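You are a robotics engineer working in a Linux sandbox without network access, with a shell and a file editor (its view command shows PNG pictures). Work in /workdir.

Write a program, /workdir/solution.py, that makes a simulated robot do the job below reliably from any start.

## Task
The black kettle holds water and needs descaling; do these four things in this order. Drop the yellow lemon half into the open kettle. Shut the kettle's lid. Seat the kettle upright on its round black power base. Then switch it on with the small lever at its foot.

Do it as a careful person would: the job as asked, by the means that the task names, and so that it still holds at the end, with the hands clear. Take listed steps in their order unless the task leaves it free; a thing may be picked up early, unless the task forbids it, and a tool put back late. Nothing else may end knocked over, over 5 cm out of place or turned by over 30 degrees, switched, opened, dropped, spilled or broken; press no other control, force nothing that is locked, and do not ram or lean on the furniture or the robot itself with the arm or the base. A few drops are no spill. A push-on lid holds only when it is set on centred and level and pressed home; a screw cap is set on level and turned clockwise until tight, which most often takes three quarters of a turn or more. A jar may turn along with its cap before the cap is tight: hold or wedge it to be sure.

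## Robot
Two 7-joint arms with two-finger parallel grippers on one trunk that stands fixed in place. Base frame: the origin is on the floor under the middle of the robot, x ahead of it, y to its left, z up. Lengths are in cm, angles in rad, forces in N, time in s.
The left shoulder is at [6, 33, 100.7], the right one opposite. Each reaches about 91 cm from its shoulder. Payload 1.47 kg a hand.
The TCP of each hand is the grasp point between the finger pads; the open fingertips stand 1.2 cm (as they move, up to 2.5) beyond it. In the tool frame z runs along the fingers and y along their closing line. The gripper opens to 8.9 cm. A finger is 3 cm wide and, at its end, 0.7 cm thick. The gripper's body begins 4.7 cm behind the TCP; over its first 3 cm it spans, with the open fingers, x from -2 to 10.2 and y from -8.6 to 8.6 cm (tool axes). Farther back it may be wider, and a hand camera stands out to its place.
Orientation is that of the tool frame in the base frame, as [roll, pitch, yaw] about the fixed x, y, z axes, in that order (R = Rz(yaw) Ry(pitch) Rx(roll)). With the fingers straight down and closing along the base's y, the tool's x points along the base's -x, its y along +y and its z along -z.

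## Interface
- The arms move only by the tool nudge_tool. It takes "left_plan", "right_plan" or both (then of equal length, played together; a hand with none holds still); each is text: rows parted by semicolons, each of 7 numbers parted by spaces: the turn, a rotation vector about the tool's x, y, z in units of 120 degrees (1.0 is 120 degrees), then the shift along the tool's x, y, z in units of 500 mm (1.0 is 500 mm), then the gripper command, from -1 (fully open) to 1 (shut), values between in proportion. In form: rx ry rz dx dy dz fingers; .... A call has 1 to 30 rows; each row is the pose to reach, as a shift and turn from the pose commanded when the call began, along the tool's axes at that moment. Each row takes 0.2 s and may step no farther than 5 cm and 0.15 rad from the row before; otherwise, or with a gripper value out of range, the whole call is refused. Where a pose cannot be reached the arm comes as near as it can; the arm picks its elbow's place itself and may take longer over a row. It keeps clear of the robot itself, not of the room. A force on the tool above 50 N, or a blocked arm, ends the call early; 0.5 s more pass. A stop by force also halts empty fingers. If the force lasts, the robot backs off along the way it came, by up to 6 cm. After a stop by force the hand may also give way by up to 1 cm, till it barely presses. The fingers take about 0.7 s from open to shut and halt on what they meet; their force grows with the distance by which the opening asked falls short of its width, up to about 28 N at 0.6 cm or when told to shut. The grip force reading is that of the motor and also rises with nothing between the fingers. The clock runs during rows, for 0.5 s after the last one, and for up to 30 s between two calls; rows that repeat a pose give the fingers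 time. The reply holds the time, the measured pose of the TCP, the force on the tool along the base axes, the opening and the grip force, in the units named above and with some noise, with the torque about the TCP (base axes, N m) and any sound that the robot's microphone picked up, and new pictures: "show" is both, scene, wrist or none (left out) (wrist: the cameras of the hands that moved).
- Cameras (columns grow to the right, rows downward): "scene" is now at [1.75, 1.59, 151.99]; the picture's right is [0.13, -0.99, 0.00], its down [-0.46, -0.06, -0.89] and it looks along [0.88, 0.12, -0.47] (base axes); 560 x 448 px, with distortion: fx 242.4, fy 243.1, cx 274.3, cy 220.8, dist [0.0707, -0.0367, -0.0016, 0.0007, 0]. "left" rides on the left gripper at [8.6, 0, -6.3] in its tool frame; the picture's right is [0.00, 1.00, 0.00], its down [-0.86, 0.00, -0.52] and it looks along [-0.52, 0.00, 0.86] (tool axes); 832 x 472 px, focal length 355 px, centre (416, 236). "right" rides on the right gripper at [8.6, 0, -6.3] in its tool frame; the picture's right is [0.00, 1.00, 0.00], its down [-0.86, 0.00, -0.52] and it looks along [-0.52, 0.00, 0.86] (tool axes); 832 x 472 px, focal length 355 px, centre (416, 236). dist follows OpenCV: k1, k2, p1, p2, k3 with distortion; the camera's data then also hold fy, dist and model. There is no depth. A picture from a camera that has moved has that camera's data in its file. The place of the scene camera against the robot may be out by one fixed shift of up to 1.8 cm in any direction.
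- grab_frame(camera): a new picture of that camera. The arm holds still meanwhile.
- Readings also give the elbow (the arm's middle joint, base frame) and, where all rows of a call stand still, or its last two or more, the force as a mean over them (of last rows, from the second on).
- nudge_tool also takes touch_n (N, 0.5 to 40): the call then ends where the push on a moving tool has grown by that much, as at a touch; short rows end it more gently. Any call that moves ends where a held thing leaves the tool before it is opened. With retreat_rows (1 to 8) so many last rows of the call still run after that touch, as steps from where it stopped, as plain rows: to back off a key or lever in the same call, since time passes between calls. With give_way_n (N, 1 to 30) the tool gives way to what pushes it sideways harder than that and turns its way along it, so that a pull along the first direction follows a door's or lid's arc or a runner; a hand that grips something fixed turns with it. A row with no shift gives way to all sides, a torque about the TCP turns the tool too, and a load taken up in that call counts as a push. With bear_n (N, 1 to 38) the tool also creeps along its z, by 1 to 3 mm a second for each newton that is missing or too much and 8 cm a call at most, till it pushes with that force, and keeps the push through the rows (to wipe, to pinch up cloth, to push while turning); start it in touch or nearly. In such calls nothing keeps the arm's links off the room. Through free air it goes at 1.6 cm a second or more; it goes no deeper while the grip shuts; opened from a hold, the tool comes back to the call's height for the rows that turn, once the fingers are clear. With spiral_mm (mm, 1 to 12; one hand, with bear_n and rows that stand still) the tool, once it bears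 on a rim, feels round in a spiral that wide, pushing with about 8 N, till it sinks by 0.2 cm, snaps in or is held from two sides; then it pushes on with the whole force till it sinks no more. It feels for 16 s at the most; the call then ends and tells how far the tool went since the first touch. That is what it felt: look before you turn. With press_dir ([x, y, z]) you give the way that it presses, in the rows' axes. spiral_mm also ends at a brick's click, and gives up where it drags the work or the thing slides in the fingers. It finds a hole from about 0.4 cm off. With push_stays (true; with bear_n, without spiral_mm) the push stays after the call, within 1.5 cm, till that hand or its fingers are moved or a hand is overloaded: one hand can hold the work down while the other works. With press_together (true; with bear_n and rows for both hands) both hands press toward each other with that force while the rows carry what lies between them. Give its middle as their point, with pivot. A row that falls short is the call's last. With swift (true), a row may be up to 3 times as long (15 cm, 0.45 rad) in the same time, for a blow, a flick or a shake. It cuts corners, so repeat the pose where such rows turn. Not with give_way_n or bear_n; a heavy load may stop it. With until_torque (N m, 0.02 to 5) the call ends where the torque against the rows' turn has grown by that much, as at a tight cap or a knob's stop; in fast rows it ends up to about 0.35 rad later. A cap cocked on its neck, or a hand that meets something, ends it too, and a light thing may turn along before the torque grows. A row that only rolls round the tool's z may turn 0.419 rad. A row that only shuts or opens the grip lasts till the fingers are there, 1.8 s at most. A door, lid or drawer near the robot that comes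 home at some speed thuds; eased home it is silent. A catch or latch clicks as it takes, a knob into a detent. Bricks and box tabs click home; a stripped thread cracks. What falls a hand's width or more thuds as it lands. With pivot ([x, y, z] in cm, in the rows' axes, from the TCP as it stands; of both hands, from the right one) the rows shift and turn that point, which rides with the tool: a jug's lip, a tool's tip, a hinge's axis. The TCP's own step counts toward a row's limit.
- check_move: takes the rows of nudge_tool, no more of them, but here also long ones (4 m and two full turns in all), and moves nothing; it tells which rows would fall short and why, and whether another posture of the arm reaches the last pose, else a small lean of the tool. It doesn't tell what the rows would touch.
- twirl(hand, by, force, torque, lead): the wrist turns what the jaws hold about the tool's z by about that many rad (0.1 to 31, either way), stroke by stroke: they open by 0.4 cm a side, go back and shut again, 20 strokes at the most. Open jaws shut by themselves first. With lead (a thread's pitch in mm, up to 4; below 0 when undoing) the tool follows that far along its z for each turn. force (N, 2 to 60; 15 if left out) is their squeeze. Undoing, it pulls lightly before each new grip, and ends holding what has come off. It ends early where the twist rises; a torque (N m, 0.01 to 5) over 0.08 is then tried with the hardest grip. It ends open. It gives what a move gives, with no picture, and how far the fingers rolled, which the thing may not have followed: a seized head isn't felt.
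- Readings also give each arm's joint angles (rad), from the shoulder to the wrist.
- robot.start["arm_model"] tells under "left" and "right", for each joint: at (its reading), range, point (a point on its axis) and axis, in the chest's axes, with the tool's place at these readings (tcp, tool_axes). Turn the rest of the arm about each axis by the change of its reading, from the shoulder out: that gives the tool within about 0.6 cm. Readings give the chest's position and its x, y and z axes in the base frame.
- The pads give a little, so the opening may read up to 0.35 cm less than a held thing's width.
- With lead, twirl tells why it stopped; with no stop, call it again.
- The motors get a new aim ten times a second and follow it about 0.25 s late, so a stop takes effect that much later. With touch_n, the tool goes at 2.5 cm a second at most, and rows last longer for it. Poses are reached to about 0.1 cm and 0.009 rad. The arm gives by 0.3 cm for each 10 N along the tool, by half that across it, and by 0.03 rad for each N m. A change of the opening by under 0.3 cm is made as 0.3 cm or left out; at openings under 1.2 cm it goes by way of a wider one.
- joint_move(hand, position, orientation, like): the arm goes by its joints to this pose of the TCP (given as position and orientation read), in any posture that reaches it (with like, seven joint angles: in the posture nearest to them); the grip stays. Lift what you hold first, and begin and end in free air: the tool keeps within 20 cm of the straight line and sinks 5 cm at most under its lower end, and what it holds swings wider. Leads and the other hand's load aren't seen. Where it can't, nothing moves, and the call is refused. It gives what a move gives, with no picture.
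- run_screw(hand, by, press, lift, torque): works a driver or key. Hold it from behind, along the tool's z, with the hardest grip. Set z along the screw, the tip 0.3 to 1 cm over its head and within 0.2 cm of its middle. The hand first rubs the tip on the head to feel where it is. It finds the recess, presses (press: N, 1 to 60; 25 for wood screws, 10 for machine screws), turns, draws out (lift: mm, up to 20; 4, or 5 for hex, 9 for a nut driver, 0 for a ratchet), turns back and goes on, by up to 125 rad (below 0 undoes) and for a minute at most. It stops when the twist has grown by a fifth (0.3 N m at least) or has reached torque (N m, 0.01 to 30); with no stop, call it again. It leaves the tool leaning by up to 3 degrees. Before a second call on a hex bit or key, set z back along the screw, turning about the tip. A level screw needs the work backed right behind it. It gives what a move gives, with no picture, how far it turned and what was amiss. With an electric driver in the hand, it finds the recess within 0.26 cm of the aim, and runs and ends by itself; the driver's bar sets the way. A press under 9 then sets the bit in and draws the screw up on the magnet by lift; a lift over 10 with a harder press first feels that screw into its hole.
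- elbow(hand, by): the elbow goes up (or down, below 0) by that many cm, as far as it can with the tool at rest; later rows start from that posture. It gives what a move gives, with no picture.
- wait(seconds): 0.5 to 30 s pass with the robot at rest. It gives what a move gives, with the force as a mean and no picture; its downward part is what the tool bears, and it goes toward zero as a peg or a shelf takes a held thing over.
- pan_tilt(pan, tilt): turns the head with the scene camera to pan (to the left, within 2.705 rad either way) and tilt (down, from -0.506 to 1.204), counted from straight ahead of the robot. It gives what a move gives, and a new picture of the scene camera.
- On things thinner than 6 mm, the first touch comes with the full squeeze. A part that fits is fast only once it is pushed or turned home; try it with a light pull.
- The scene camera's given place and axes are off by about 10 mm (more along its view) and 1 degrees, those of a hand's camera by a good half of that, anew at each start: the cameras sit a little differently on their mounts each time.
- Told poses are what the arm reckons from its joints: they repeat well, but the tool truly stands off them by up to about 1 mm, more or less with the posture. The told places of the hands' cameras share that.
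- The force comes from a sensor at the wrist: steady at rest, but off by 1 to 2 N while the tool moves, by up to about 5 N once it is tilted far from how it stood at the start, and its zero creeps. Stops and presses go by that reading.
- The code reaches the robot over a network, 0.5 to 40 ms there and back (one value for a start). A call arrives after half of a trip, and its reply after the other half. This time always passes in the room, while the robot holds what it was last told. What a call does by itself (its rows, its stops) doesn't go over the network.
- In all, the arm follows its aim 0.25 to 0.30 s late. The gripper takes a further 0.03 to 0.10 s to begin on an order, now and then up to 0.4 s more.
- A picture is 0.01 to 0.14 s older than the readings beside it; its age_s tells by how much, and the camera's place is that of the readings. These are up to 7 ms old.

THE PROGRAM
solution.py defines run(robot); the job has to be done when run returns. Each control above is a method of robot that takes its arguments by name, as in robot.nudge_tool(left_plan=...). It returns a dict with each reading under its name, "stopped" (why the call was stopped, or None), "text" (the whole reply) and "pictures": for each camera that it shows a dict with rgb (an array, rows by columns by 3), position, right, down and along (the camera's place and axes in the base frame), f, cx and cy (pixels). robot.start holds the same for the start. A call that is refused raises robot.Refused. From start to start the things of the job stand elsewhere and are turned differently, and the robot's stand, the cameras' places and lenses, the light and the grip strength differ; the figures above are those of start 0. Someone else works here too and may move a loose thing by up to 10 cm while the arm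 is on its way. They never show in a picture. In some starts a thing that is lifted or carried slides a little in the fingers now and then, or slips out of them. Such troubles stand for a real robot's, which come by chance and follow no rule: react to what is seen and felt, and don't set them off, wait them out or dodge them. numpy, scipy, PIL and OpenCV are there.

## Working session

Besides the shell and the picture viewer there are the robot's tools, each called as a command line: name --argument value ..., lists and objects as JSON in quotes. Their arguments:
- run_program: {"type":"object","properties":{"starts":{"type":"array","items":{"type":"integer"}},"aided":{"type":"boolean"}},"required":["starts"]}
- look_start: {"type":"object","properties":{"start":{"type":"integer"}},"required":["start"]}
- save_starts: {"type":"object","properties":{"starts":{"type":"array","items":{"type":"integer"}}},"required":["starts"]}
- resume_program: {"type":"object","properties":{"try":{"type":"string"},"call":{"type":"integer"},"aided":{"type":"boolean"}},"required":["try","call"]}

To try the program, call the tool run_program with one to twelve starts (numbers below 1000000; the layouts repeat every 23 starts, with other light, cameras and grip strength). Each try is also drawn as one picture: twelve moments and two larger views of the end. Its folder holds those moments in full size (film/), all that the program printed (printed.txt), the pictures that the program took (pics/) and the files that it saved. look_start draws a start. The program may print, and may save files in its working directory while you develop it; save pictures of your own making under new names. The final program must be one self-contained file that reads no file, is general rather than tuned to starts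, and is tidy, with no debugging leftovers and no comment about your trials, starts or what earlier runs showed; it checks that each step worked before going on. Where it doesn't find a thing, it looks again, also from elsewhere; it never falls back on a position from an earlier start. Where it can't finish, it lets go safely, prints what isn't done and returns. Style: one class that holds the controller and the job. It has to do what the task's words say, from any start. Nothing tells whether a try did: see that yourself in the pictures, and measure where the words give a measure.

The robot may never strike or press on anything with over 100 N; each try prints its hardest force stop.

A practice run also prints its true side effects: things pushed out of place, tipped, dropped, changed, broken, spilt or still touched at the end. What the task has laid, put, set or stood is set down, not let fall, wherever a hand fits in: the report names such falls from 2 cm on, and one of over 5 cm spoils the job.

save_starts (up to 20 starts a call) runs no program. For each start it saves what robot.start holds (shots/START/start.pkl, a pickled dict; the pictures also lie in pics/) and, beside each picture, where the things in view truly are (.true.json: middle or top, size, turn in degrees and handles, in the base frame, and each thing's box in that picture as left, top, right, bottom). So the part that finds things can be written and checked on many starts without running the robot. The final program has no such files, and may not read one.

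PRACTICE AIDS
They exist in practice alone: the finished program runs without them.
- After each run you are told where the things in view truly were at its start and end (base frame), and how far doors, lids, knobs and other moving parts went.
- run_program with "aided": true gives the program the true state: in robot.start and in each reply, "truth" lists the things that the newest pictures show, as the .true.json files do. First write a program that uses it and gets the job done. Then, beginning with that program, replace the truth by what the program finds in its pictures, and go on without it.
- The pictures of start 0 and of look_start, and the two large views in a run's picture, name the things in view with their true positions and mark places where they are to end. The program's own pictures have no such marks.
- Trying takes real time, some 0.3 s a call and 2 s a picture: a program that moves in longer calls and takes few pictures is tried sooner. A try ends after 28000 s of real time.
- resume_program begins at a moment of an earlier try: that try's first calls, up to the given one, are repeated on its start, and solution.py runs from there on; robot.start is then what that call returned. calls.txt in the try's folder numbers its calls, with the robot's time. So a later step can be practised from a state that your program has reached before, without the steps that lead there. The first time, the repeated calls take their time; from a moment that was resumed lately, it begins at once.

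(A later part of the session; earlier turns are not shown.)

```bash
cd /workdir; cut -c1-170 runs/038_start18/trace.txt; cut -c1-170 runs/038_start21/trace.txt | head -90
```

```text
 12    13 look  K86/53(0.2 -0.2 z-0.0 y1 t0.0/0) B85/27(0.2 -0.2) C57[ 47.9  -25.42  90.99   0.  ] K87(0.1 -0.2 z-0.0 y1 t0.0/0) B84(0.2 -0.2) C57/57[ 47.89 -25.42  90.99
 12    13 lid 0.88
>>>>>>>>> Next: drop the lemon into the kettle.
 12    13 == approach take_route right 1.2 [0.75 0.33 0.12 1.   0.79 0.94]
 19    24 look  K83(0.1 -0.0 z0.0 y1 t0.0/0) B74(0.2 -0.1) L75T0/0(0.1 -0.1)
 23    27 look  K84(0.2 -0.1 z0.0 y1 t0.0/0) B77(0.2 -0.2) L72T0/0(0.0 -0.0)
 25    33 grip 3.7 5.33 [0.0, -2.6, 0.3] [0.27, 0.02, -0.09]
 27    36 == approach drop_route right 7.9 [0.51 0.12 0.38 0.96 0.06 0.55]
 37    49 look  K82(0.2 -0.2 z-0.0 y1 t0.0/0) B86(0.2 -0.2)
 41    52 look  K81(0.2 -0.2 z-0.0 y0 t0.0/0) B85(0.2 -0.2)
 45    54 look  K80(0.2 -0.2 z-0.0 y0 t0.0/0) B86(0.2 -0.1)
 46    55 heard: thud
 50    57 look  K78(0.1 0.2 z0.0 y1 t0.0/0) B85(0.2 -0.1)
 50    57 inside True
 61    70 look  K87(0.2 0.0 z-0.0 y1 t0.0/0) B84(0.2 0.0)
 61    70 lid 0.90
>>>>>>>>> Next: shut the lid.
 61    70 == approach shift_routetow_hold() right 6.2 [0.43 0.23 0.53 0.58 0.   0.87]
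 71    87 look  K84(0.0 0.0 z0.0 y0 t0.0/0) B85(0.1 -0.1)
 75    90 look  K84(-0.0 0.0 z-0.0 y0 t0.0/0) B79(0.1 -0.1)
 77    95 grip 0.0 2.4 [-1.1, 1.9, -5.2] [0.0, -0.81, -0.52]
 81    98 look  K86(-0.6 0.1 z-0.2 y1 t3.8/4) B79(0.1 -0.1)
 86   101 look  K87(-0.9 -0.0 z-0.2 y0 t5.1/5) B80(0.1 -0.1)
 91   104 look  K87(-0.9 0.0 z-0.2 y-0 t4.8/5) B80(0.1 -0.1)
 94   104 look  K86(-0.9 -0.0 z-0.2 y-0 t4.9/5) B79(0.1 -0.1)
 98   107 look  K87(-0.8 -0.1 z-0.2 y0 t4.0/4) B80(0.1 -0.1)
103   110 look  K88(-0.9 -0.1 z-0.2 y0 t4.7/4) B79(0.1 -0.1)
108   114 look  K87(-0.9 -0.0 z-0.2 y-0 t4.9/5) B80(0.1 -0.1)
113   118 look  K87(-0.8 -0.1 z-0.2 y1 t4.2/4) B80(0.1 -0.1)
118   122 look  K86(-0.8 -0.0 z-0.2 y1 t4.5/4) B81(0.1 -0.0)
121   127 STOP stopped in row 3 (right hand): the arm was blocked (forearm on something outside); the com [-1.4, 0.1, -1.2] [-0.3, 2.0, -20.0]
124   127 look  K83(-0.0 0.2 z0.0 y0 t0.7/1) B80(0.1 -0.1)
125   130 STOP stopped in row 4 (right hand): the arm was blocked (forearm on something outside); the com [-1.5, -0.2, -0.6] [-0.1, 1.7, -19.6]
128   130 look  K84(0.0 0.2 z0.1 y1 t0.5/1) B81(0.1 -0.0)
129   133 STOP stopped in row 5 (right hand): the arm was blocked (forearm on something outside); the com [-1.6, -0.1, -1.0] [-0.1, 1.8, -20.0]
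132   133 look  K83(0.0 0.1 z-0.0 y0 t0.6/1) B81(0.1 -0.0)
133   135 STOP stopped in row 5 (right hand): the arm was blocked (forearm on something outside); the com [-1.3, -0.5, -0.9] [-3.2, 2.2, -15.0]
136   135 look  K84(0.1 0.2 z0.0 y0 t1.4/2) B80(0.1 -0.0)
137   136 STOP stopped in row 3 (right hand): the arm was blocked (forearm on something outside); the com [-1.4, -0.4, -1.5] [0.1, 2.0, -21.9]
140   136 look  K84(0.0 0.3 z0.0 y-0 t1.9/2) B80(0.1 -0.0)
141   138 STOP stopped in row 4 (right hand): the arm was blocked (forearm on something outside); the com [-1.4, -0.2, -1.0] [0.2, 1.6, -21.2]
144   138 look  K85(0.1 0.2 z0.0 y0 t1.5/2) B80(0.1 -0.0)
145   140 STOP stopped in row 3 (right hand): the arm was blocked (forearm on something outside); the com [-1.5, -0.4, -0.3] [1.9, 0.5, -25.2]
148   140 look  K84(0.1 0.4 z0.0 y0 t1.7/2) B81(0.1 -0.0)
149   141 STOP stopped in row 3 (right hand): the arm was blocked (forearm on something outside); the com [-2.2, -0.6, -0.7] [-0.6, 1.6, -18.3]
152   141 look  K83(0.1 0.4 z0.1 y0 t2.1/2) B80(0.1 0.0)
153   143 STOP stopped in row 4 (right hand): the arm was blocked (forearm on something outside); the com [-1.4, -0.2, -1.2] [0.2, 1.1, -21.3]
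156   143 look  K82(0.2 0.3 z0.1 y-0 t2.0/2) B80(0.1 -0.0)
157   145 STOP stopped in row 3 (right hand): the arm was blocked (forearm on something outside); the com [-1.3, -0.4, -1.6] [1.0, 0.9, -22.9]
160   145 look  K82(0.1 0.3 z0.0 y-0 t2.0/2) B80(0.1 -0.0)
161   146 STOP stopped in row 4 (right hand): the arm was blocked (forearm on something outside); the com [-1.2, 0.0, -1.7] [0.0, 1.1, -20.6]
164   146 look  K82(0.1 0.4 z0.1 y-0 t2.4/3) B80(0.1 -0.0)
165   148 STOP stopped in row 4 (right hand): the arm was blocked (forearm on something outside); the com [-1.3, -0.2, -1.0] [1.1, 1.3, -23.9]
168   148 look  K83(0.2 0.5 z0.1 y-0 t2.7/3) B80(0.1 -0.0)
169   150 STOP stopped in row 3 (right hand): the arm was blocked (forearm on something outside); the com [-1.4, -0.2, -1.1] [0.4, 0.5, -21.6]
172   150 look  K81(0.1 0.4 z0.0 y1 t2.6/3) B81(0.1 -0.0)
173   152 STOP stopped in row 7 (right hand): the arm was blocked (forearm on something outside); the com [-1.5, 0.0, -1.3] [0.1, 1.5, -21.2]
179   158 STOP stopped in row 2 (right hand): the arm was blocked (forearm on something outside); the com [-1.5, -0.1, -1.1] [0.0, 1.4, -21.5]
182   161 heard: click
182   161 STOP stopped in row 1 (right hand): the arm was blocked (hand on something outside); the comman [-1.3, -0.1, -1.1] [0.2, 1.3, -7.0]
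185   161 look  K51/51MISS B81(0.1 -0.0)
>>>>>>>>> Setback: the kettle hangs askew in the fingers.
197   184 look  K61/61(0.1 0.2 z0.0 y1 t0.0/0) B84(0.1 0.0)
197   184 lid 0.05
>>>>>>>>> Next: seat the kettle on its base.
197   184 == approach seat_route(None,) left 2.3 [0.85 0.27 0.21 0.52 0.07 0.  ]
205   196 look  K85(0.0 0.1 z0.0 y0 t0.0/0) B77(0.2 0.1)
209   199 look  K84(-0.0 0.1 z0.0 y0 t0.0/0) B53/33(0.1 0.2)
211   206 grip 0.0 4.85 [-3.3, 0.8, -0.8] [-0.35, 1.13, 0.17]
212   209 STOP stopped in row 8 (left hand): the arm was blocked; the commanded pose is now the measured  [-1.1, -0.4, -15.7] [-0.6, -0.4, -4.3]
215   209 look  K80(0.2 0.2 z0.2 y0 t1.5/1) B0/41MISS
216   213 STOP stopped in row 8 (left hand): the arm was blocked; the commanded pose is now the measured  [-2.2, 0.2, -12.6] [-0.6, -0.3, -4.0]
219   213 look  K78(-0.1 0.3 z-0.0 y2 t0.8/1) B0/35MISS
220   218 STOP stopped in row 8 (left hand): the arm was blocked; the commanded pose is now the measured  [-0.9, -0.1, -12.9] [-0.7, -0.4, -4.2]
223   218 look  K81(-0.3 0.3 z0.0 y0 t1.9/2) B0/27MISS
224   222 STOP stopped in row 7 (left hand): the arm was blocked; the commanded pose is now the measured  [-1.7, -0.1, -11.8] [-0.8, -0.6, -3.9]
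227   222 look  K80(-0.2 0.3 z-0.1 y2 t1.9/2) B0/28MISS
228   226 STOP stopped in row 7 (left hand): the arm was blocked; the commanded pose is now the measured  [-1.6, 0.3, -12.2] [-0.6, -0.6, -4.2]
231   226 look  K81(-0.3 0.4 z0.0 y0 t2.3/2) B0/30MISS
234   226 look  K82(-0.2 0.3 z-0.0 y0 t2.2/2) B0/38MISS
235   230 STOP stopped in row 8 (left hand): the force on the tool changed by as much as was asked; the c [-0.2, -0.3, -8.1] [-0.6, -0.5, -4.2]
241   235 look  K86(-0.1 0.2 z0.0 y1 t0.0/0) B0/34MISS
>>>>>>>>> Setback: stopped in row 7 (left hand): the arm was blocked; the commanded pose is now the measured one.
253   254 look  K87(-0.0 0.2 z-0.0 y0 t0.0/0) B83(0.1 -0.0)
253   254 lid 0.05
>>>>>>>>> Next: seat the kettle on its base.
253   254 == approach shift_routehandle_hold() right 4.4 [0.44 0.09 0.03 0.59 0.   0.82]
261   270 look  K82(-0.1 0.1 z0.0 y0 t0.0/0) B81(0.1 -0.1)
265   272 look  K79(-0.1 0.1 z0.0 y0 t0.0/0) B81(0.1 -0.1)
268   279 grip 0.0 4.87 [-1.0, -3.8, -3.5] [0.31, 1.21, 0.03]
274   284 look  K77(0.0 0.0 z-0.0 y-1 t0.3/1) B81(0.1 -0.1)
278   294 look  K75(-0.1 -0.1 z-0.0 y-1 t0.5/0) B78(0.0 -0.1)
280   298 STOP stopped in row 11 (right hand): the force on the tool changed by as much as was asked; the [-1.4, -0.2, -1.1] [1.3, -5.3, -8.3]
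287   304 look  K77(-0.1 -0.0 z0.0 y-0 t0.0/0) B78(0.0 -0.1)
306   326 look  K85(-0.0 -0.0 z-0.0 y0 t0.0/0) B80(0.0 -0.1)
306   326 lid 0.16
>>>>>>>>> Next: seat the kettle on its base.
306   326 == approach seat_route(None,) left 1.1 [0.74 0.8  0.61 0.52 0.46 0.14]
316   341 look  K85(0.0 0.0 z-0.0 y0 t0.0/0) B55/32(0.0 0.0)
320   344 look  K84(0.0 0.1 z-0.0 y0 t0.0/0) B74(0.0 0.0)
322   349 grip 0.0 4.87 [-2.2, -2.1, -0.8] [-0.57, 0.87, 0.12]
327   354 look  K80(0.1 0.1 z-0.0 y-0 t0.4/1) B72(0.1 0.0)
331   359 look  K80(-0.0 0.0 z0.1 y0 t0.6/0) B54/35(0.1 0.0)
336   370 look  K76(-0.4 -0.2 z-0.1 y-1 t0.7/1) BMISS
338   376 STOP stopped in row 15 (left hand): the force on the tool changed by as much as was asked; the  [-2.3, -1.7, -6.8] [-0.6, -0.1, -4.0]
344   381 look  K75(-0.0 0.1 z-0.0 y-0 t0.7/0) B82(0.2 0.1)
357   398 look  K79(0.1 -0.3 z0.0 y-1 t0.8/0) B86(0.1 -0.0)
357   398 lid 0.16
>>>>>>>>> Next: switch the kettle on.
357   398 == approach lever_route left 0.4 [0.34 0.22 0.2  0.89 0.36 0.79]
365   405 look  K80(0.1 -0.1 z-0.2 y-1 t0.1/0) B85(-0.0 0.1)
369   408 look  K82(0.0 -0.3 z-0.2 y-2 t0.8/0) B84(-0.0 0.1)
370   413 heard: click
370   413 STOP stopped in row 22 (left hand): the force on the tool changed by as much as was asked; the  [-1.1, 0.0, 0.6] [-0.8, -0.3, -4.4]
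375   417 look  K77(0.1 -0.1 z-0.1 y-2 t0.4/0) B85(-0.0 0.1)
375   417 lamp 119
384   425 look  K78(0.0 -0.3 z-0.0 y-1 t0.8/0) B86(0.1 -0.0)
384   425 lid 0.16
>>>>>>>>> Done.
384   425 end cpu 59
 15    16 look  K86/41(0.1 0.0 z-0.0 y0 t0.0/0) B78/28(-0.2 -0.0) C55[51.34 15.79 91.    0.79] K86(-0.1 0.1 z-0.0 y-0 t0.0/0) B78(-0.2 -0.0) C55/56[51.25 15.84 91.    0.7
 15    16 lid 0.91
>>>>>>>>> Next: drop the lemon into the kettle.
 15    16 == approach take_route left 1.3 [0.86 0.27 0.   0.6  0.39 0.41]
 24    30 look  K85(-0.0 0.1 z-0.0 y0 t0.0/0) B79(-0.1 -0.0) L75T0/0(0.0 0.0)
 28    33 look  K86(0.1 -0.0 z-0.0 y-0 t0.0/0) B72(-0.1 0.1) L70T0/0(-0.0 -0.0)
 30    39 grip 3.7 5.36 [-0.2, 0.0, 0.5] [-0.18, -0.11, -0.04]
 32    42 == approach drop_route left 0.7 [0.71 0.5  0.04 0.18 0.88 0.92]
 37    46 look  K86(0.0 0.0 z0.0 y0 t0.0/0) B81(0.1 0.0)
 41    49 look  K84(0.0 0.0 z-0.0 y-0 t0.0/0) B83(0.1 -0.1)
 45    53 look  K82(0.0 0.0 z-0.0 y-0 t0.0/0) B45/44MISS
 46    55 heard: thud
 50    57 look  K81(0.0 0.0 z-0.0 y-0 t0.0/0) B0/37MISS
 50    57 inside True
 64    72 look  K85(0.1 0.1 z-0.0 y0 t0.0/0) B79(-0.1 0.2)
 64    72 lid 0.90
>>>>>>>>> Next: shut the lid.
 64    72 == approach lid_route left 0.7 [0.38 0.51 0.6  0.83 0.72 0.14]
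 70    82 look  K85(0.1 0.1 z0.0 y-0 t0.0/0) B82(0.1 0.1)
 74    85 look  K85(0.1 0.2 z-0.0 y-0 t0.0/0) B85(0.1 0.1)
 75    90 heard: click
 84    99 look  K86(0.0 0.1 z0.0 y-0 t0.0/0) B80(-0.1 0.2)
 84    99 lid 0.04
>>>>>>>>> Next: seat the kettle on its base.
 84    99 == approach seat_route(None,) left 2.7 [0.18 1.   0.48 0.92 0.   0.79]
 96   115 look  K86(0.1 0.1 z-0.0 y0 t0.0/0) B73(0.1 0.3)
100   117 look  K86(0.1 0.2 z-0.0 y0 t0.0/0) B57/59(0.1 0.3)
102   124 grip 0.0 4.72 [-1.3, 1.9, -0.1] [1.18, -0.14, 0.0]
107   129 look  K87(0.1 -0.5 z0.2 y0 t3.5/4) B0/27MISS
112   132 look  K87(0.2 0.3 z-0.1 y-0 t1.1/1) B0/28MISS
118   148 look  K81(0.1 0.0 z0.1 y-0 t0.9/1) B54/13(0.1 0.3)
123   156 look  K78(0.0 0.1 z0.1 y1 t0.4/0) BMISS
125   162 STOP stopped in row 12 (left hand): the force on the tool changed by as much as was asked; the  [-0.7, -0.7, -9.4] [-1.3, -1.9, 0.9]
132   169 look  K61/25(-0.3 0.4 z0.2 y1 t0.2/0) B77(-0.1 0.2)
133   172 STOP stopped in row 2 (left hand): the force on the tool changed by as much as was asked; the c [0.2, 0.2, 0.5] [-1.3, -1.7, 1.1]
147   190 look  K78(-0.2 0.3 z0.0 y1 t0.7/0) B83(-0.1 0.2)
147   190 lid 0.02
>>>>>>>>> Next: switch the kettle on.
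147   190 == approach lever_route left 1.0 [0.39 0.45 0.72 0.52 0.41 0.5 ]
>>>>>>>>> Setback: the left arm finds no way.
151   193 look  K79(-0.2 0.3 z0.0 y1 t0.7/0) B84(-0.1 0.2)
151   193 lid 0.02
>>>>>>>>> Next: switch the kettle on.
151   193 == approach lever_route left 1.0 [0.39 0.48 0.42 0.2  0.59 0.81]
>>>>>>>>> Setback: the left arm finds no way.
155   195 look  K79(-0.2 0.3 z0.0 y1 t0.7/0) B83(-0.1 0.2)
155   195 lid 0.02
>>>>>>>>> Next: switch the kettle on.
155   195 == approach lever_route left 1.0 [0.39 0.47 0.87 0.81 0.43 0.96]
>>>>>>>>> Setback: the left arm finds no way.
159   198 look  K79(-0.2 0.3 z0.0 y1 t0.7/0) B83(-0.1 0.2)
159   198 lid 0.02
>>>>>>>>> Next: switch the kettle on.
159   198 == approach lever_route left 1.0 [0.39 0.46 0.8  1.   0.47 0.01]
>>>>>>>>> Setback: the left arm finds no way.
163   200 look  K78(-0.1 0.1 z0.0 y-0 t0.5/0) B83(-0.1 0.2)
163   200 lid 0.02
>>>>>>>>> Next: switch the kettle on.
163   200 == approach lever_route left 1.2 [0.39 0.44 0.07 0.46 0.46 1.  ]
>>>>>>>>> Setback: the left arm finds no way.
167   202 look  K79(-0.1 0.0 z0.0 y-0 t0.6/0) B83(-0.1 0.2)
167   202 lid 0.02
>>>>>>>>> Next: switch the kettle on.
167   202 == approach lever_route left 1.2 [0.39 0.49 0.97 0.9  0.62 0.02]
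>>>>>>>>> Setback: the left arm finds no way.
171   205 look  K79(-0.2 0.3 z0.0 y1 t0.7/0) B83(-0.1 0.2)
171   205 lid 0.02
>>>>>>>>> Next: switch the kettle on.
171   205 == approach lever_route left 1.0 [0.39 0.48 0.25 0.75 0.68 0.08]
>>>>>>>>> Setback: the left arm finds no way.
175   207 look  K79(-0.2 0.3 z0.0 y1 t0.7/0) B83(-0.1 0.2)
175   207 lid 0.02
>>>>>>>>> Next: switch the kettle on.
175   207 == approach lever_route left 1.0 [0.4  0.44 0.42 0.36 0.25 0.65]
>>>>>>>>> Setback: the left arm finds no way.
179   209 look  K79(-0.2 0.3 z0.0 y1 t0.7/0) B83(-0.1 0.2)
179   209 lid 0.02
>>>>>>>>> Next: switch the kettle on.
179   209 == approach lever_route left 1.0 [0.4  0.45 0.37 0.99 0.14 0.75]
>>>>>>>>> Setback: the left arm finds no way.
183   212 look  K79(-0.2 0.3 z0.0 y1 t0.7/0) B83(-0.1 0.2)
183   212 lid 0.02
>>>>>>>>> Next: switch the kettle on.
183   212 == approach lever_route left 1.0 [0.39 0.49 0.51 0.37 0.12 0.11]
>>>>>>>>> Setback: the left arm finds no way.
187   214 look  K79(-0.2 0.3 z0.0 y1 t0.7/0) B83(-0.1 0.2)
187   214 lid 0.02
>>>>>>>>> Next: switch the kettle on.
187   214 == approach lever_route left 1.0 [0.4  0.47 0.13 0.1  0.67 0.48]
>>>>>>>>> Setback: the left arm finds no way.
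```

View /workdir/runs/038_start18/film.png

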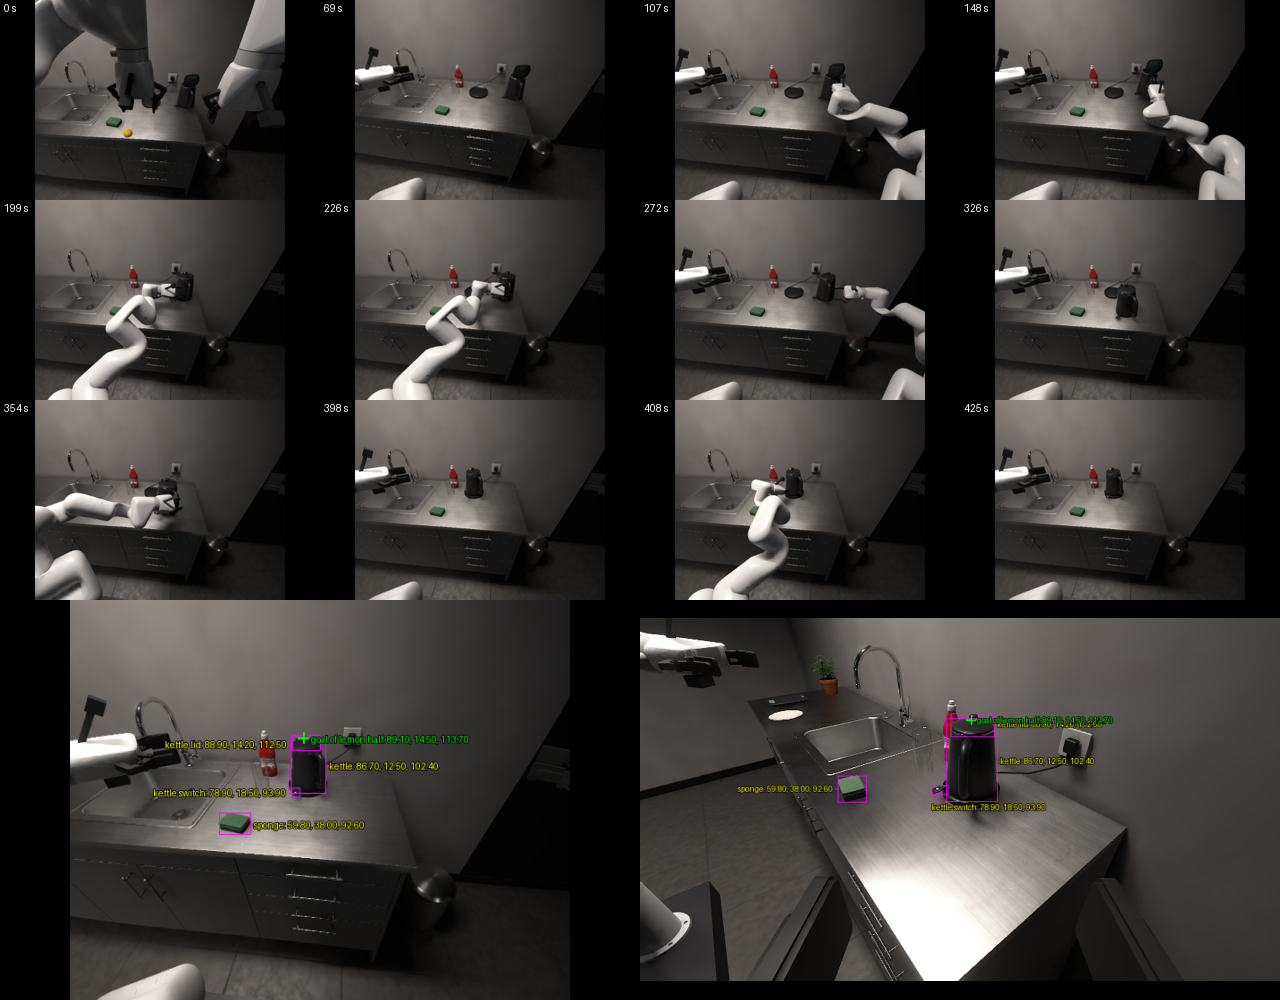

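```bash
cd /workdir; cat dev/q1.py; python3 dev/q1.py 038_start18 76 128 right | cut -c1-230; python3 dev/q1.py 038_start18 205 236 left | cut -c1-230; grep -n "blocked" runs/0[0-3]*/trace.txt | grep -v 038_start18 | cut -c1-170 | tail -30
```

```text
import pickle,sys,numpy as np
np.set_printoptions(precision=2, suppress=True, linewidth=190)
d=sys.argv[1]; lo,hi=int(sys.argv[2]),int(sys.argv[3]); h=sys.argv[4]
calls=pickle.load(open(f'runs/{d}/calls.pkl','rb')); log=pickle.load(open(f'runs/{d}/log.pkl','rb'))
L={e['n']:e for e in log}
for n,c,k,s in calls:
    if lo<=n<=hi:
        t={x['name']:x for x in s.get('truth') or []}
        kk=t.get('kettle',{}); b=t.get('kettle base',{})
        print(n,c,{a:b for a,b in k.items() if a in('touch_n','camera')},np.array(s[h+'_position']),np.array(s[h+'_orientation']),'F',s[h+'_ft_force'],'M',s[h+'_moment'],'K',kk.get('centre'),kk.get('yaw'),kk.get('tilt'),'B',b.get('top') or b.get('centre'))
        if n in L: print('    before',{a:b for a,b in L[n]['before']['poses'].items() if a in('kettle','base')})
76 nudge_tool {'touch_n': 6} [ 78.76 -18.88 108.36] [-3.13 -1.22  0.12] F [-1.0, 3.0, -5.3] M [-0.05, -0.78, -0.44] K [85.9, -18.0, 100.8] -173.0 0 B [88.9, 14.3, 92.1]
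77 nudge_tool {} [ 78.76 -18.91 108.37] [-3.13 -1.22  0.12] F [-1.1, 1.9, -5.2] M [0.0, -0.81, -0.52] K [85.9, -18.0, 100.8] -173.0 0 B [88.9, 14.3, 92.1]
78 nudge_tool {'touch_n': np.float64(21.27859666887644)} [ 78.79 -18.91 109.41] [-3.13 -1.22  0.12] F [0.6, 2.6, -15.6] M [-0.04, -0.44, -0.33] K [85.3, -18.1, 101.5] -173.0 4 B [88.9, 14.3, 92.1]
79 grab_frame {'camera': 'scene'} [ 78.79 -18.91 109.41] [-3.13 -1.22  0.12] F [0.6, 2.6, -15.6] M [-0.04, -0.44, -0.33] K [85.3, -18.1, 101.5] -173.0 4 B [88.9, 14.3, 92.1]
80 grab_frame {'camera': 'left'} [ 78.79 -18.91 109.41] [-3.13 -1.22  0.12] F [0.6, 2.6, -15.6] M [-0.04, -0.44, -0.33] K [85.3, -18.1, 101.5] -173.0 4 B [88.9, 14.3, 92.1]
81 grab_frame {'camera': 'right'} [ 78.79 -18.91 109.41] [-3.13 -1.22  0.12] F [0.6, 2.6, -15.6] M [-0.04, -0.44, -0.33] K [85.3, -18.1, 101.5] -173.0 4 B [88.9, 14.3, 92.1]
    before {'kettle': array([ 88.97, -17.57,  92.  ,  -3.01,  -0.  ,   0.  ]), 'base': array([88.98, 14.21, 91.  , -0.17, -0.  ,  0.  ])}
82 nudge_tool {'touch_n': np.float64(10.876603984488122)} [ 77.62 -19.04 109.41] [-3.14 -1.28  0.13] F [-0.3, 2.4, -15.1] M [-0.02, -0.49, -0.37] K [84.1, -18.3, 101.6] -173.0 5 B [88.9, 14.3, 92.1]
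83 nudge_tool {'touch_n': np.float64(11.404649776987558)} [ 78.74 -18.91 109.5 ] [ 3.14 -1.29  0.13] F [-2.2, 2.2, -11.3] M [-0.02, -0.66, -0.39] K [85.1, -18.1, 101.7] -173.0 5 B [88.9, 14.3, 92.1]
84 grab_frame {'camera': 'scene'} [ 78.74 -18.91 109.5 ] [ 3.14 -1.29  0.13] F [-2.2, 2.2, -11.3] M [-0.02, -0.66, -0.39] K [85.1, -18.1, 101.7] -173.0 5 B [88.9, 14.3, 92.1]
85 grab_frame {'camera': 'left'} [ 78.74 -18.91 109.5 ] [ 3.14 -1.29  0.13] F [-2.2, 2.2, -11.3] M [-0.02, -0.66, -0.39] K [85.1, -18.2, 101.7] -173.0 5 B [88.9, 14.3, 92.1]
86 grab_frame {'camera': 'right'} [ 78.74 -18.91 109.5 ] [ 3.14 -1.29  0.13] F [-2.2, 2.2, -11.3] M [-0.02, -0.66, -0.39] K [85.1, -18.2, 101.7] -173.0 5 B [88.9, 14.3, 92.1]
    before {'kettle': array([ 89.1 , -17.55,  92.33,  -3.01,  -0.  ,  -0.01]), 'base': array([89.  , 14.18, 91.  , -0.14,  0.  , -0.  ])}
87 nudge_tool {'touch_n': np.float64(15.208030763418698)} [ 77.3  -19.17 108.91] [-3.12 -1.37  0.1 ] F [0.0, 2.7, -15.3] M [0.0, -0.5, -0.39] K [83.8, -18.4, 101.4] -173.0 4 B [88.9, 14.3, 92.1]
88 nudge_tool {'touch_n': np.float64(11.187038049112092)} [ 78.84 -18.98 109.17] [-3.11 -1.39  0.1 ] F [-1.4, 2.8, -13.6] M [0.02, -0.69, -0.41] K [85.2, -18.2, 101.6] -173.0 5 B [88.9, 14.3, 92.1]
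89 grab_frame {'camera': 'scene'} [ 78.84 -18.98 109.17] [-3.11 -1.39  0.1 ] F [-1.4, 2.8, -13.6] M [0.02, -0.69, -0.41] K [85.2, -18.2, 101.6] -173.0 5 B [88.9, 14.3, 92.1]
90 grab_frame {'camera': 'left'} [ 78.84 -18.98 109.17] [-3.11 -1.39  0.1 ] F [-1.4, 2.8, -13.6] M [0.02, -0.69, -0.41] K [85.2, -18.2, 101.6] -173.0 5 B [88.9, 14.3, 92.1]
91 grab_frame {'camera': 'right'} [ 78.84 -18.98 109.17] [-3.11 -1.39  0.1 ] F [-1.4, 2.8, -13.6] M [0.02, -0.69, -0.41] K [85.2, -18.2, 101.6] -173.0 5 B [88.9, 14.3, 92.1]
    before {'kettle': array([ 89.07, -17.62,  92.25,  -3.02,   0.  ,  -0.01]), 'base': array([89.01, 14.2 , 91.  , -0.11, -0.  , -0.  ])}
92 grab_frame {'camera': 'scene'} [ 78.84 -18.98 109.17] [-3.11 -1.39  0.1 ] F [-1.4, 2.8, -13.6] M [0.02, -0.69, -0.41] K [85.2, -18.2, 101.6] -173.0 5 B [88.9, 14.3, 92.1]
93 grab_frame {'camera': 'left'} [ 78.84 -18.98 109.17] [-3.11 -1.39  0.1 ] F [-1.4, 2.8, -13.6] M [0.02, -0.69, -0.41] K [85.2, -18.2, 101.6] -173.0 5 B [88.9, 14.3, 92.1]
94 grab_frame {'camera': 'right'} [ 78.84 -18.98 109.17] [-3.11 -1.39  0.1 ] F [-1.4, 2.8, -13.6] M [0.02, -0.69, -0.41] K [85.2, -18.2, 101.6] -173.0 5 B [88.9, 14.3, 92.1]
    before {'kettle': array([ 87.46, -17.81,  91.63,  -3.02,  -0.01,   0.08]), 'base': array([89.03, 14.2 , 91.  , -0.14, -0.  , -0.  ])}
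95 nudge_tool {'touch_n': np.float64(12.881981524292028)} [ 77.39 -19.12 108.77] [-3.13 -1.47  0.12] F [0.5, 2.6, -15.4] M [0.1, -0.67, -0.31] K [83.8, -18.3, 101.5] -173.0 4 B [88.9, 14.3, 92.1]
96 grab_frame {'camera': 'scene'} [ 77.39 -19.12 108.77] [-3.13 -1.47  0.12] F [0.5, 2.6, -15.4] M [0.1, -0.67, -0.31] K [83.8, -18.3, 101.5] -173.0 4 B [88.9, 14.3, 92.1]
97 grab_frame {'camera': 'left'} [ 77.39 -19.12 108.77] [-3.13 -1.47  0.12] F [0.5, 2.6, -15.4] M [0.1, -0.67, -0.31] K [83.8, -18.3, 101.5] -173.0 4 B [88.9, 14.3, 92.1]
98 grab_frame {'camera': 'right'} [ 77.39 -19.12 108.77] [-3.13 -1.47  0.12] F [0.5, 2.6, -15.4] M [0.1, -0.67, -0.31] K [83.8, -18.3, 101.5] -173.0 4 B [88.9, 14.3, 92.1]
    before {'kettle': array([ 87.4 , -17.83,  92.01,  -3.02,  -0.  ,   0.  ]), 'base': array([89.02, 14.2 , 91.  , -0.12,  0.  , -0.  ])}
99 nudge_tool {'touch_n': np.float64(11.045571220986284)} [ 76.18 -19.3  108.74] [-3.05 -1.54  0.04] F [-0.9, 2.4, -15.0] M [0.09, -0.6, -0.35] K [82.4, -18.5, 101.6] -173.0 4 B [88.9, 14.3, 92.1]
100 nudge_tool {'touch_n': np.float64(11.37491348070116)} [ 77.4  -19.16 108.71] [-3.07 -1.55  0.06] F [-1.9, 2.2, -12.4] M [0.09, -0.84, -0.39] K [83.6, -18.4, 101.6] -173.0 4 B [88.9, 14.3, 92.1]
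101 grab_frame {'camera': 'scene'} [ 77.4  -19.16 108.71] [-3.07 -1.55  0.06] F [-1.9, 2.2, -12.4] M [0.09, -0.84, -0.39] K [83.6, -18.4, 101.6] -173.0 4 B [88.9, 14.3, 92.1]
102 grab_frame {'camera': 'left'} [ 77.4  -19.16 108.71] [-3.07 -1.55  0.06] F [-1.9, 2.2, -12.4] M [0.09, -0.84, -0.39] K [83.6, -18.4, 101.6] -173.0 4 B [88.9, 14.3, 92.1]
103 grab_frame {'camera': 'right'} [ 77.4  -19.16 108.71] [-3.07 -1.55  0.06] F [-1.9, 2.2, -12.4] M [0.09, -0.84, -0.39] K [83.6, -18.4, 101.6] -173.0 4 B [88.9, 14.3, 92.1]
    before {'kettle': array([ 87.48, -17.84,  92.17,  -3.02,  -0.  ,  -0.01]), 'base': array([89.03, 14.23, 91.  , -0.13,  0.  , -0.  ])}
104 nudge_tool {'touch_n': np.float64(13.96973522917946)} [ 76.19 -19.43 108.43] [-0.13 -1.52 -2.88] F [0.0, 2.8, -16.0] M [0.18, -0.67, -0.28] K [82.4, -18.6, 101.5] -173.0 4 B [88.9, 14.3, 92.1]
105 nudge_tool {'touch_n': np.float64(10.257362167198508)} [ 77.49 -19.06 108.56] [-0.05 -1.51 -2.97] F [-1.6, 2.0, -13.8] M [0.09, -0.81, -0.41] K [83.6, -18.4, 101.6] -173.0 5 B [88.9, 14.3, 92.1]
106 grab_frame {'camera': 'scene'} [ 77.49 -19.06 108.56] [-0.05 -1.51 -2.97] F [-1.6, 2.0, -13.8] M [0.09, -0.81, -0.41] K [83.6, -18.4, 101.6] -173.0 5 B [88.9, 14.3, 92.1]
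107 grab_frame {'camera': 'left'} [ 77.49 -19.06 108.56] [-0.05 -1.51 -2.97] F [-1.6, 2.0, -13.8] M [0.09, -0.81, -0.41] K [83.6, -18.4, 101.6] -173.0 5 B [88.9, 14.3, 92.1]
108 grab_frame {'camera': 'right'} [ 77.49 -19.06 108.56] [-0.05 -1.51 -2.97] F [-1.6, 2.0, -13.8] M [0.09, -0.81, -0.41] K [83.6, -18.4, 101.6] -173.0 5 B [88.9, 14.3, 92.1]
    before {'kettle': array([ 87.45, -17.89,  92.24,  -3.03,  -0.  ,  -0.01]), 'base': array([89.02, 14.22, 91.  , -0.13, -0.  , -0.  ])}
109 nudge_tool {'touch_n': np.float64(12.444699919692882)} [ 76.12 -19.26 108.25] [-0.07 -1.43 -2.95] F [-0.3, 2.3, -16.1] M [0.17, -0.67, -0.3] K [82.2, -18.5, 101.5] -173.0 4 B [88.9, 14.3, 92.1]
110 nudge_tool {'touch_n': np.float64(9.989326013614727)} [ 79.28 -18.91 108.28] [-0.07 -1.42 -2.94] F [-1.3, 2.2, -13.6] M [0.21, -0.89, -0.28] K [85.3, -18.1, 101.5] -173.0 4 B [88.9, 14.3, 92.1]
111 grab_frame {'camera': 'scene'} [ 79.28 -18.91 108.28] [-0.07 -1.42 -2.94] F [-1.3, 2.2, -13.6] M [0.21, -0.89, -0.28] K [85.3, -18.1, 101.5] -173.0 4 B [88.9, 14.3, 92.1]
112 grab_frame {'camera': 'left'} [ 79.28 -18.91 108.28] [-0.07 -1.42 -2.94] F [-1.3, 2.2, -13.6] M [0.21, -0.89, -0.28] K [85.3, -18.1, 101.5] -173.0 4 B [88.9, 14.3, 92.1]
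113 grab_frame {'camera': 'right'} [ 79.28 -18.91 108.28] [-0.07 -1.42 -2.94] F [-1.3, 2.2, -13.6] M [0.21, -0.89, -0.28] K [85.3, -18.1, 101.5] -173.0 4 B [88.9, 14.3, 92.1]
    before {'kettle': array([ 89.02, -17.51,  92.13,  -3.01,   0.  ,  -0.  ]), 'base': array([89.04, 14.25, 91.  , -0.11, -0.  ,  0.  ])}
114 nudge_tool {'touch_n': np.float64(12.464028046606725)} [ 78.13 -19.09 108.13] [-0.03 -1.35 -2.98] F [0.7, 1.7, -16.9] M [0.13, -0.74, -0.31] K [84.1, -18.3, 101.5] -173.0 4 B [88.9, 14.3, 92.1]
115 nudge_tool {'touch_n': np.float64(9.038501977233944)} [ 79.33 -18.79 108.24] [-0.07 -1.34 -2.95] F [-0.7, 1.4, -14.6] M [0.12, -0.77, -0.28] K [85.2, -18.1, 101.6] -173.0 4 B [88.9, 14.3, 92.1]
116 grab_frame {'camera': 'scene'} [ 79.33 -18.79 108.24] [-0.07 -1.34 -2.95] F [-0.7, 1.4, -14.6] M [0.12, -0.77, -0.28] K [85.2, -18.1, 101.6] -173.0 4 B [88.9, 14.3, 92.1]
117 grab_frame {'camera': 'left'} [ 79.33 -18.79 108.24] [-0.07 -1.34 -2.95] F [-0.7, 1.4, -14.6] M [0.12, -0.77, -0.28] K [85.2, -18.1, 101.6] -173.0 4 B [88.9, 14.3, 92.1]
118 grab_frame {'camera': 'right'} [ 79.33 -18.79 108.24] [-0.07 -1.34 -2.95] F [-0.7, 1.4, -14.6] M [0.12, -0.77, -0.28] K [85.2, -18.1, 101.6] -173.0 4 B [88.9, 14.3, 92.1]
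    before {'kettle': array([ 89.01, -17.46,  92.21,  -3.01,   0.01,  -0.01]), 'base': array([89.04, 14.25, 91.  , -0.21, -0.  ,  0.  ])}
119 nudge_tool {'touch_n': np.float64(11.282370055344401)} [ 78.1  -18.96 107.57] [-0.05 -1.29 -2.96] F [0.1, 1.6, -21.2] M [0.04, 0.13, -0.24] K [84.2, -18.2, 101.2] -173.0 2 B [88.9, 14.3, 92.1]
120 nudge_tool {'touch_n': np.float64(11.282370055344401)} [ 77.89 -18.82 108.79] [-0.04 -1.24 -2.97] F [-3.3, 1.5, -19.8] M [0.2, 0.89, -0.14] K [84.3, -18.0, 102.7] -173.0 0 B [88.9, 14.3, 92.1]
121 nudge_tool {'touch_n': np.float64(11.282370055344401)} [ 78.07 -18.37 109.72] [-0.08 -1.24 -2.92] F [-0.3, 2.0, -20.0] M [0.05, 0.23, -0.24] K [84.4, -17.4, 103.4] -172.0 1 B [88.9, 14.3, 92.1]
122 grab_frame {'camera': 'scene'} [ 78.07 -18.37 109.72] [-0.08 -1.24 -2.92] F [-0.3, 2.0, -20.0] M [0.05, 0.23, -0.24] K [84.4, -17.4, 103.3] -172.0 1 B [88.9, 14.3, 92.1]
123 grab_frame {'camera': 'left'} [ 78.07 -18.37 109.72] [-0.08 -1.24 -2.92] F [-0.3, 2.0, -20.0] M [0.05, 0.23, -0.24] K [84.4, -17.4, 103.2] -172.0 1 B [88.9, 14.3, 92.1]
124 grab_frame {'camera': 'right'} [ 78.07 -18.37 109.72] [-0.08 -1.24 -2.92] F [-0.3, 2.0, -20.0] M [0.05, 0.23, -0.24] K [84.4, -17.5, 103.1] -172.0 1 B [88.9, 14.3, 92.1]
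    before {'kettle': array([ 87.53, -17.73,  91.57,  -3.01,  -0.01,   0.08]), 'base': array([89.05, 14.25, 91.  , -0.25,  0.  ,  0.  ])}
125 nudge_tool {'touch_n': np.float64(7.5)} [ 77.83 -18.09 110.14] [-0.08 -1.23 -2.91] F [-0.1, 1.7, -19.6] M [0.03, 0.19, -0.22] K [84.2, -17.1, 103.8] -171.0 1 B [88.9, 14.3, 92.1]
126 grab_frame {'camera': 'scene'} [ 77.83 -18.09 110.14] [-0.08 -1.23 -2.91] F [-0.1, 1.7, -19.6] M [0.03, 0.19, -0.22] K [84.2, -17.1, 103.7] -171.0 1 B [88.9, 14.3, 92.1]
127 grab_frame {'camera': 'left'} [ 77.83 -18.09 110.14] [-0.08 -1.23 -2.91] F [-0.1, 1.7, -19.6] M [0.03, 0.19, -0.22] K [84.2, -17.1, 103.6] -171.0 1 B [88.9, 14.3, 92.1]
128 grab_frame {'camera': 'right'} [ 77.83 -18.09 110.14] [-0.08 -1.23 -2.91] F [-0.1, 1.7, -19.6] M [0.03, 0.19, -0.22] K [84.2, -17.1, 103.5] -172.0 1 B [88.9, 14.3, 92.1]
    before {'kettle': array([ 87.49, -16.91,  93.31,  -3.  ,   0.01,   0.01]), 'base': array([89.03, 14.24, 91.  , -0.25,  0.  ,  0.  ])}
205 grab_frame {'camera': 'right'} [ 72.32  -3.13 111.63] [-1.82 -0.96 -2.78] F [-0.9, -0.7, -0.8] M [-0.11, -0.07, 0.16] K [83.2, -13.0, 100.8] -172.0 0 B [88.9, 14.3, 92.1]
    before {'kettle': array([ 86.41, -12.38,  91.  ,  -2.99,  -0.  ,  -0.  ]), 'base': array([89.02, 14.3 , 91.  , -0.06, -0.  ,  0.  ])}
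206 nudge_tool {} [ 73.17  -8.   103.89] [-1.83 -0.95 -2.79] F [-0.7, -0.5, -0.4] M [-0.08, -0.06, 0.12] K [83.2, -13.0, 100.8] -172.0 0 B [88.9, 14.3, 92.1]
207 grab_frame {'camera': 'scene'} [ 73.17  -8.   103.89] [-1.83 -0.95 -2.79] F [-0.7, -0.5, -0.4] M [-0.08, -0.06, 0.12] K [83.2, -13.0, 100.8] -172.0 0 B [88.9, 14.3, 92.1]
208 grab_frame {'camera': 'left'} [ 73.17  -8.   103.89] [-1.83 -0.95 -2.79] F [-0.7, -0.5, -0.4] M [-0.08, -0.06, 0.12] K [83.2, -13.0, 100.8] -172.0 0 B [88.9, 14.3, 92.1]
209 grab_frame {'camera': 'right'} [ 73.17  -8.   103.89] [-1.83 -0.95 -2.79] F [-0.7, -0.5, -0.4] M [-0.08, -0.06, 0.12] K [83.2, -13.0, 100.8] -172.0 0 B [88.9, 14.3, 92.1]
    before {'kettle': array([ 86.36, -12.46,  91.  ,  -2.99,  -0.  ,  -0.  ]), 'base': array([89.06, 14.4 , 91.  ,  0.03, -0.  ,  0.  ])}
210 nudge_tool {'touch_n': 6} [ 74.08 -14.83 102.95] [-1.83 -0.95 -2.78] F [-0.7, -0.4, -0.8] M [-0.13, -0.06, 0.12] K [83.2, -13.0, 100.8] -172.0 0 B [88.9, 14.3, 92.1]
211 nudge_tool {} [ 74.1  -14.86 102.92] [-1.84 -0.99 -2.77] F [-3.3, 0.8, -0.8] M [-0.35, 1.13, 0.17] K [83.1, -13.0, 100.8] -171.0 0 B [88.9, 14.3, 92.1]
212 nudge_tool {'touch_n': np.float64(21.067781474654094)} [ 74.1  -14.92 103.29] [-1.9  -0.98 -2.72] F [-1.1, -0.4, -15.7] M [-0.44, 1.45, 0.2] K [83.2, -13.4, 101.3] -173.0 1 B [88.9, 14.3, 92.1]
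213 grab_frame {'camera': 'scene'} [ 74.1  -14.92 103.29] [-1.9  -0.98 -2.72] F [-1.1, -0.4, -15.7] M [-0.44, 1.45, 0.2] K [83.2, -13.4, 101.2] -173.0 1 B [88.9, 14.3, 92.1]
214 grab_frame {'camera': 'left'} [ 74.1  -14.92 103.29] [-1.9  -0.98 -2.72] F [-1.1, -0.4, -15.7] M [-0.44, 1.45, 0.2] K [83.2, -13.4, 101.2] -173.0 1 B [88.9, 14.3, 92.1]
215 grab_frame {'camera': 'right'} [ 74.1  -14.92 103.29] [-1.9  -0.98 -2.72] F [-1.1, -0.4, -15.7] M [-0.44, 1.45, 0.2] K [83.1, -13.4, 101.1] -173.0 1 B [88.9, 14.3, 92.1]
    before {'kettle': array([ 86.34, -12.46,  91.01,  -3.  ,  -0.  ,  -0.  ]), 'base': array([88.95, 14.45, 91.  ,  0.03, -0.  ,  0.  ])}
216 nudge_tool {'touch_n': np.float64(7.5)} [ 74.43 -14.87 103.36] [-1.96 -1.01 -2.68] F [-2.2, 0.2, -12.6] M [-0.44, 1.1, 0.17] K [83.4, -13.7, 101.0] -175.0 1 B [88.9, 14.3, 92.1]
217 grab_frame {'camera': 'scene'} [ 74.43 -14.87 103.36] [-1.96 -1.01 -2.68] F [-2.2, 0.2, -12.6] M [-0.44, 1.1, 0.17] K [83.5, -13.7, 101.0] -175.0 1 B [88.9, 14.3, 92.1]
218 grab_frame {'camera': 'left'} [ 74.43 -14.87 103.36] [-1.96 -1.01 -2.68] F [-2.2, 0.2, -12.6] M [-0.44, 1.1, 0.17] K [83.5, -13.7, 100.9] -175.0 1 B [88.9, 14.3, 92.1]
219 grab_frame {'camera': 'right'} [ 74.43 -14.87 103.36] [-1.96 -1.01 -2.68] F [-2.2, 0.2, -12.6] M [-0.44, 1.1, 0.17] K [83.5, -13.7, 100.9] -176.0 1 B [88.9, 14.3, 92.1]
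    before {'kettle': array([ 86.4 , -12.77,  91.45,  -3.01,   0.02,  -0.02]), 'base': array([88.95, 14.45, 91.  ,  0.03, -0.  ,  0.  ])}
220 nudge_tool {'touch_n': np.float64(9.265874891054507)} [ 74.46 -14.78 103.48] [-2.   -1.01 -2.63] F [-0.9, -0.1, -12.9] M [-0.3, 1.13, 0.16] K [83.5, -13.8, 101.1] -176.0 2 B [88.9, 14.3, 92.1]
221 grab_frame {'camera': 'scene'} [ 74.46 -14.78 103.48] [-2.   -1.01 -2.63] F [-0.9, -0.1, -12.9] M [-0.3, 1.13, 0.16] K [83.5, -13.8, 101.1] -176.0 2 B [88.9, 14.3, 92.1]
222 grab_frame {'camera': 'left'} [ 74.46 -14.78 103.48] [-2.   -1.01 -2.63] F [-0.9, -0.1, -12.9] M [-0.3, 1.13, 0.16] K [83.5, -13.8, 101.1] -176.0 2 B [88.9, 14.3, 92.1]
223 grab_frame {'camera': 'right'} [ 74.46 -14.78 103.48] [-2.   -1.01 -2.63] F [-0.9, -0.1, -12.9] M [-0.3, 1.13, 0.16] K [83.5, -13.8, 101.0] -176.0 2 B [88.9, 14.3, 92.1]
    before {'kettle': array([ 86.57, -13.21,  91.06,  -3.04,   0.01,   0.01]), 'base': array([88.95, 14.45, 91.  ,  0.03, -0.  ,  0.  ])}
224 nudge_tool {'touch_n': np.float64(8.963688308537293)} [ 74.3  -14.62 103.67] [-2.03 -1.02 -2.6 ] F [-1.7, -0.1, -11.8] M [-0.32, 1.0, 0.14] K [83.3, -13.8, 101.2] -177.0 2 B [88.9, 14.3, 92.1]
225 grab_frame {'camera': 'scene'} [ 74.3  -14.62 103.67] [-2.03 -1.02 -2.6 ] F [-1.7, -0.1, -11.8] M [-0.32, 1.0, 0.14] K [83.3, -13.7, 101.1] -177.0 2 B [88.9, 14.3, 92.1]
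226 grab_frame {'camera': 'left'} [ 74.3  -14.62 103.67] [-2.03 -1.02 -2.6 ] F [-1.7, -0.1, -11.8] M [-0.32, 1.0, 0.14] K [83.3, -13.7, 101.1] -177.0 2 B [88.9, 14.3, 92.1]
227 grab_frame {'camera': 'right'} [ 74.3  -14.62 103.67] [-2.03 -1.02 -2.6 ] F [-1.7, -0.1, -11.8] M [-0.32, 1.0, 0.14] K [83.3, -13.7, 101.1] -178.0 2 B [88.9, 14.3, 92.1]
    before {'kettle': array([ 86.39, -13.29,  91.2 ,  -3.06,   0.02,   0.02]), 'base': array([88.95, 14.45, 91.  ,  0.03, -0.  ,  0.  ])}
228 nudge_tool {'touch_n': np.float64(10.0564632278811)} [ 74.05 -14.4  103.7 ] [-2.06 -1.02 -2.58] F [-1.6, 0.3, -12.2] M [-0.41, 0.93, 0.16] K [83.1, -13.6, 101.2] -177.0 2 B [88.9, 14.3, 92.1]
229 grab_frame {'camera': 'scene'} [ 74.05 -14.4  103.7 ] [-2.06 -1.02 -2.58] F [-1.6, 0.3, -12.2] M [-0.41, 0.93, 0.16] K [83.1, -13.6, 101.2] -177.0 2 B [88.9, 14.3, 92.1]
230 grab_frame {'camera': 'left'} [ 74.05 -14.4  103.7 ] [-2.06 -1.02 -2.58] F [-1.6, 0.3, -12.2] M [-0.41, 0.93, 0.16] K [83.1, -13.6, 101.2] -177.0 2 B [88.9, 14.3, 92.1]
231 grab_frame {'camera': 'right'} [ 74.05 -14.4  103.7 ] [-2.06 -1.02 -2.58] F [-1.6, 0.3, -12.2] M [-0.41, 0.93, 0.16] K [83.1, -13.6, 101.1] -177.0 2 B [88.9, 14.3, 92.1]
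    before {'kettle': array([ 86.25, -13.31,  91.2 ,  -3.07,   0.02,   0.03]), 'base': array([88.95, 14.45, 91.  ,  0.03, -0.  ,  0.  ])}
232 grab_frame {'camera': 'scene'} [ 74.05 -14.4  103.7 ] [-2.06 -1.02 -2.58] F [-1.6, 0.3, -12.2] M [-0.41, 0.93, 0.16] K [83.1, -13.6, 101.1] -177.0 2 B [88.9, 14.3, 92.1]
233 grab_frame {'camera': 'left'} [ 74.05 -14.4  103.7 ] [-2.06 -1.02 -2.58] F [-1.6, 0.3, -12.2] M [-0.41, 0.93, 0.16] K [83.1, -13.6, 101.1] -177.0 2 B [88.9, 14.3, 92.1]
234 grab_frame {'camera': 'right'} [ 74.05 -14.4  103.7 ] [-2.06 -1.02 -2.58] F [-1.6, 0.3, -12.2] M [-0.41, 0.93, 0.16] K [83.1, -13.6, 101.1] -177.0 2 B [88.9, 14.3, 92.1]
    before {'kettle': array([ 85.96, -13.06,  91.32,  -3.08,   0.03,   0.03]), 'base': array([88.95, 14.45, 91.  ,  0.03, -0.  ,  0.  ])}
235 nudge_tool {'touch_n': np.float64(7.841446449751)} [ 73.96 -14.43 103.09] [-2.04 -1.02 -2.59] F [-0.2, -0.3, -8.1] M [-0.37, 1.0, 0.16] K [83.1, -14.0, 100.8] -179.0 1 B [88.9, 14.3, 92.1]
236 nudge_tool {} [ 73.99 -14.38 103.09] [-2.04 -1.01 -2.59] F [-0.7, 0.3, -4.8] M [-0.36, 0.87, 0.22] K [83.1, -14.0, 100.8] -180.0 1 B [88.9, 14.3, 92.1]
runs/033_start115/trace.txt:49:165   187 STOP stopped in row 9 (left hand): the arm was blocked; the commanded pose is now the measured  [-1.6, 2.9, -8.3] [-1.2, 0.8, -1.
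```

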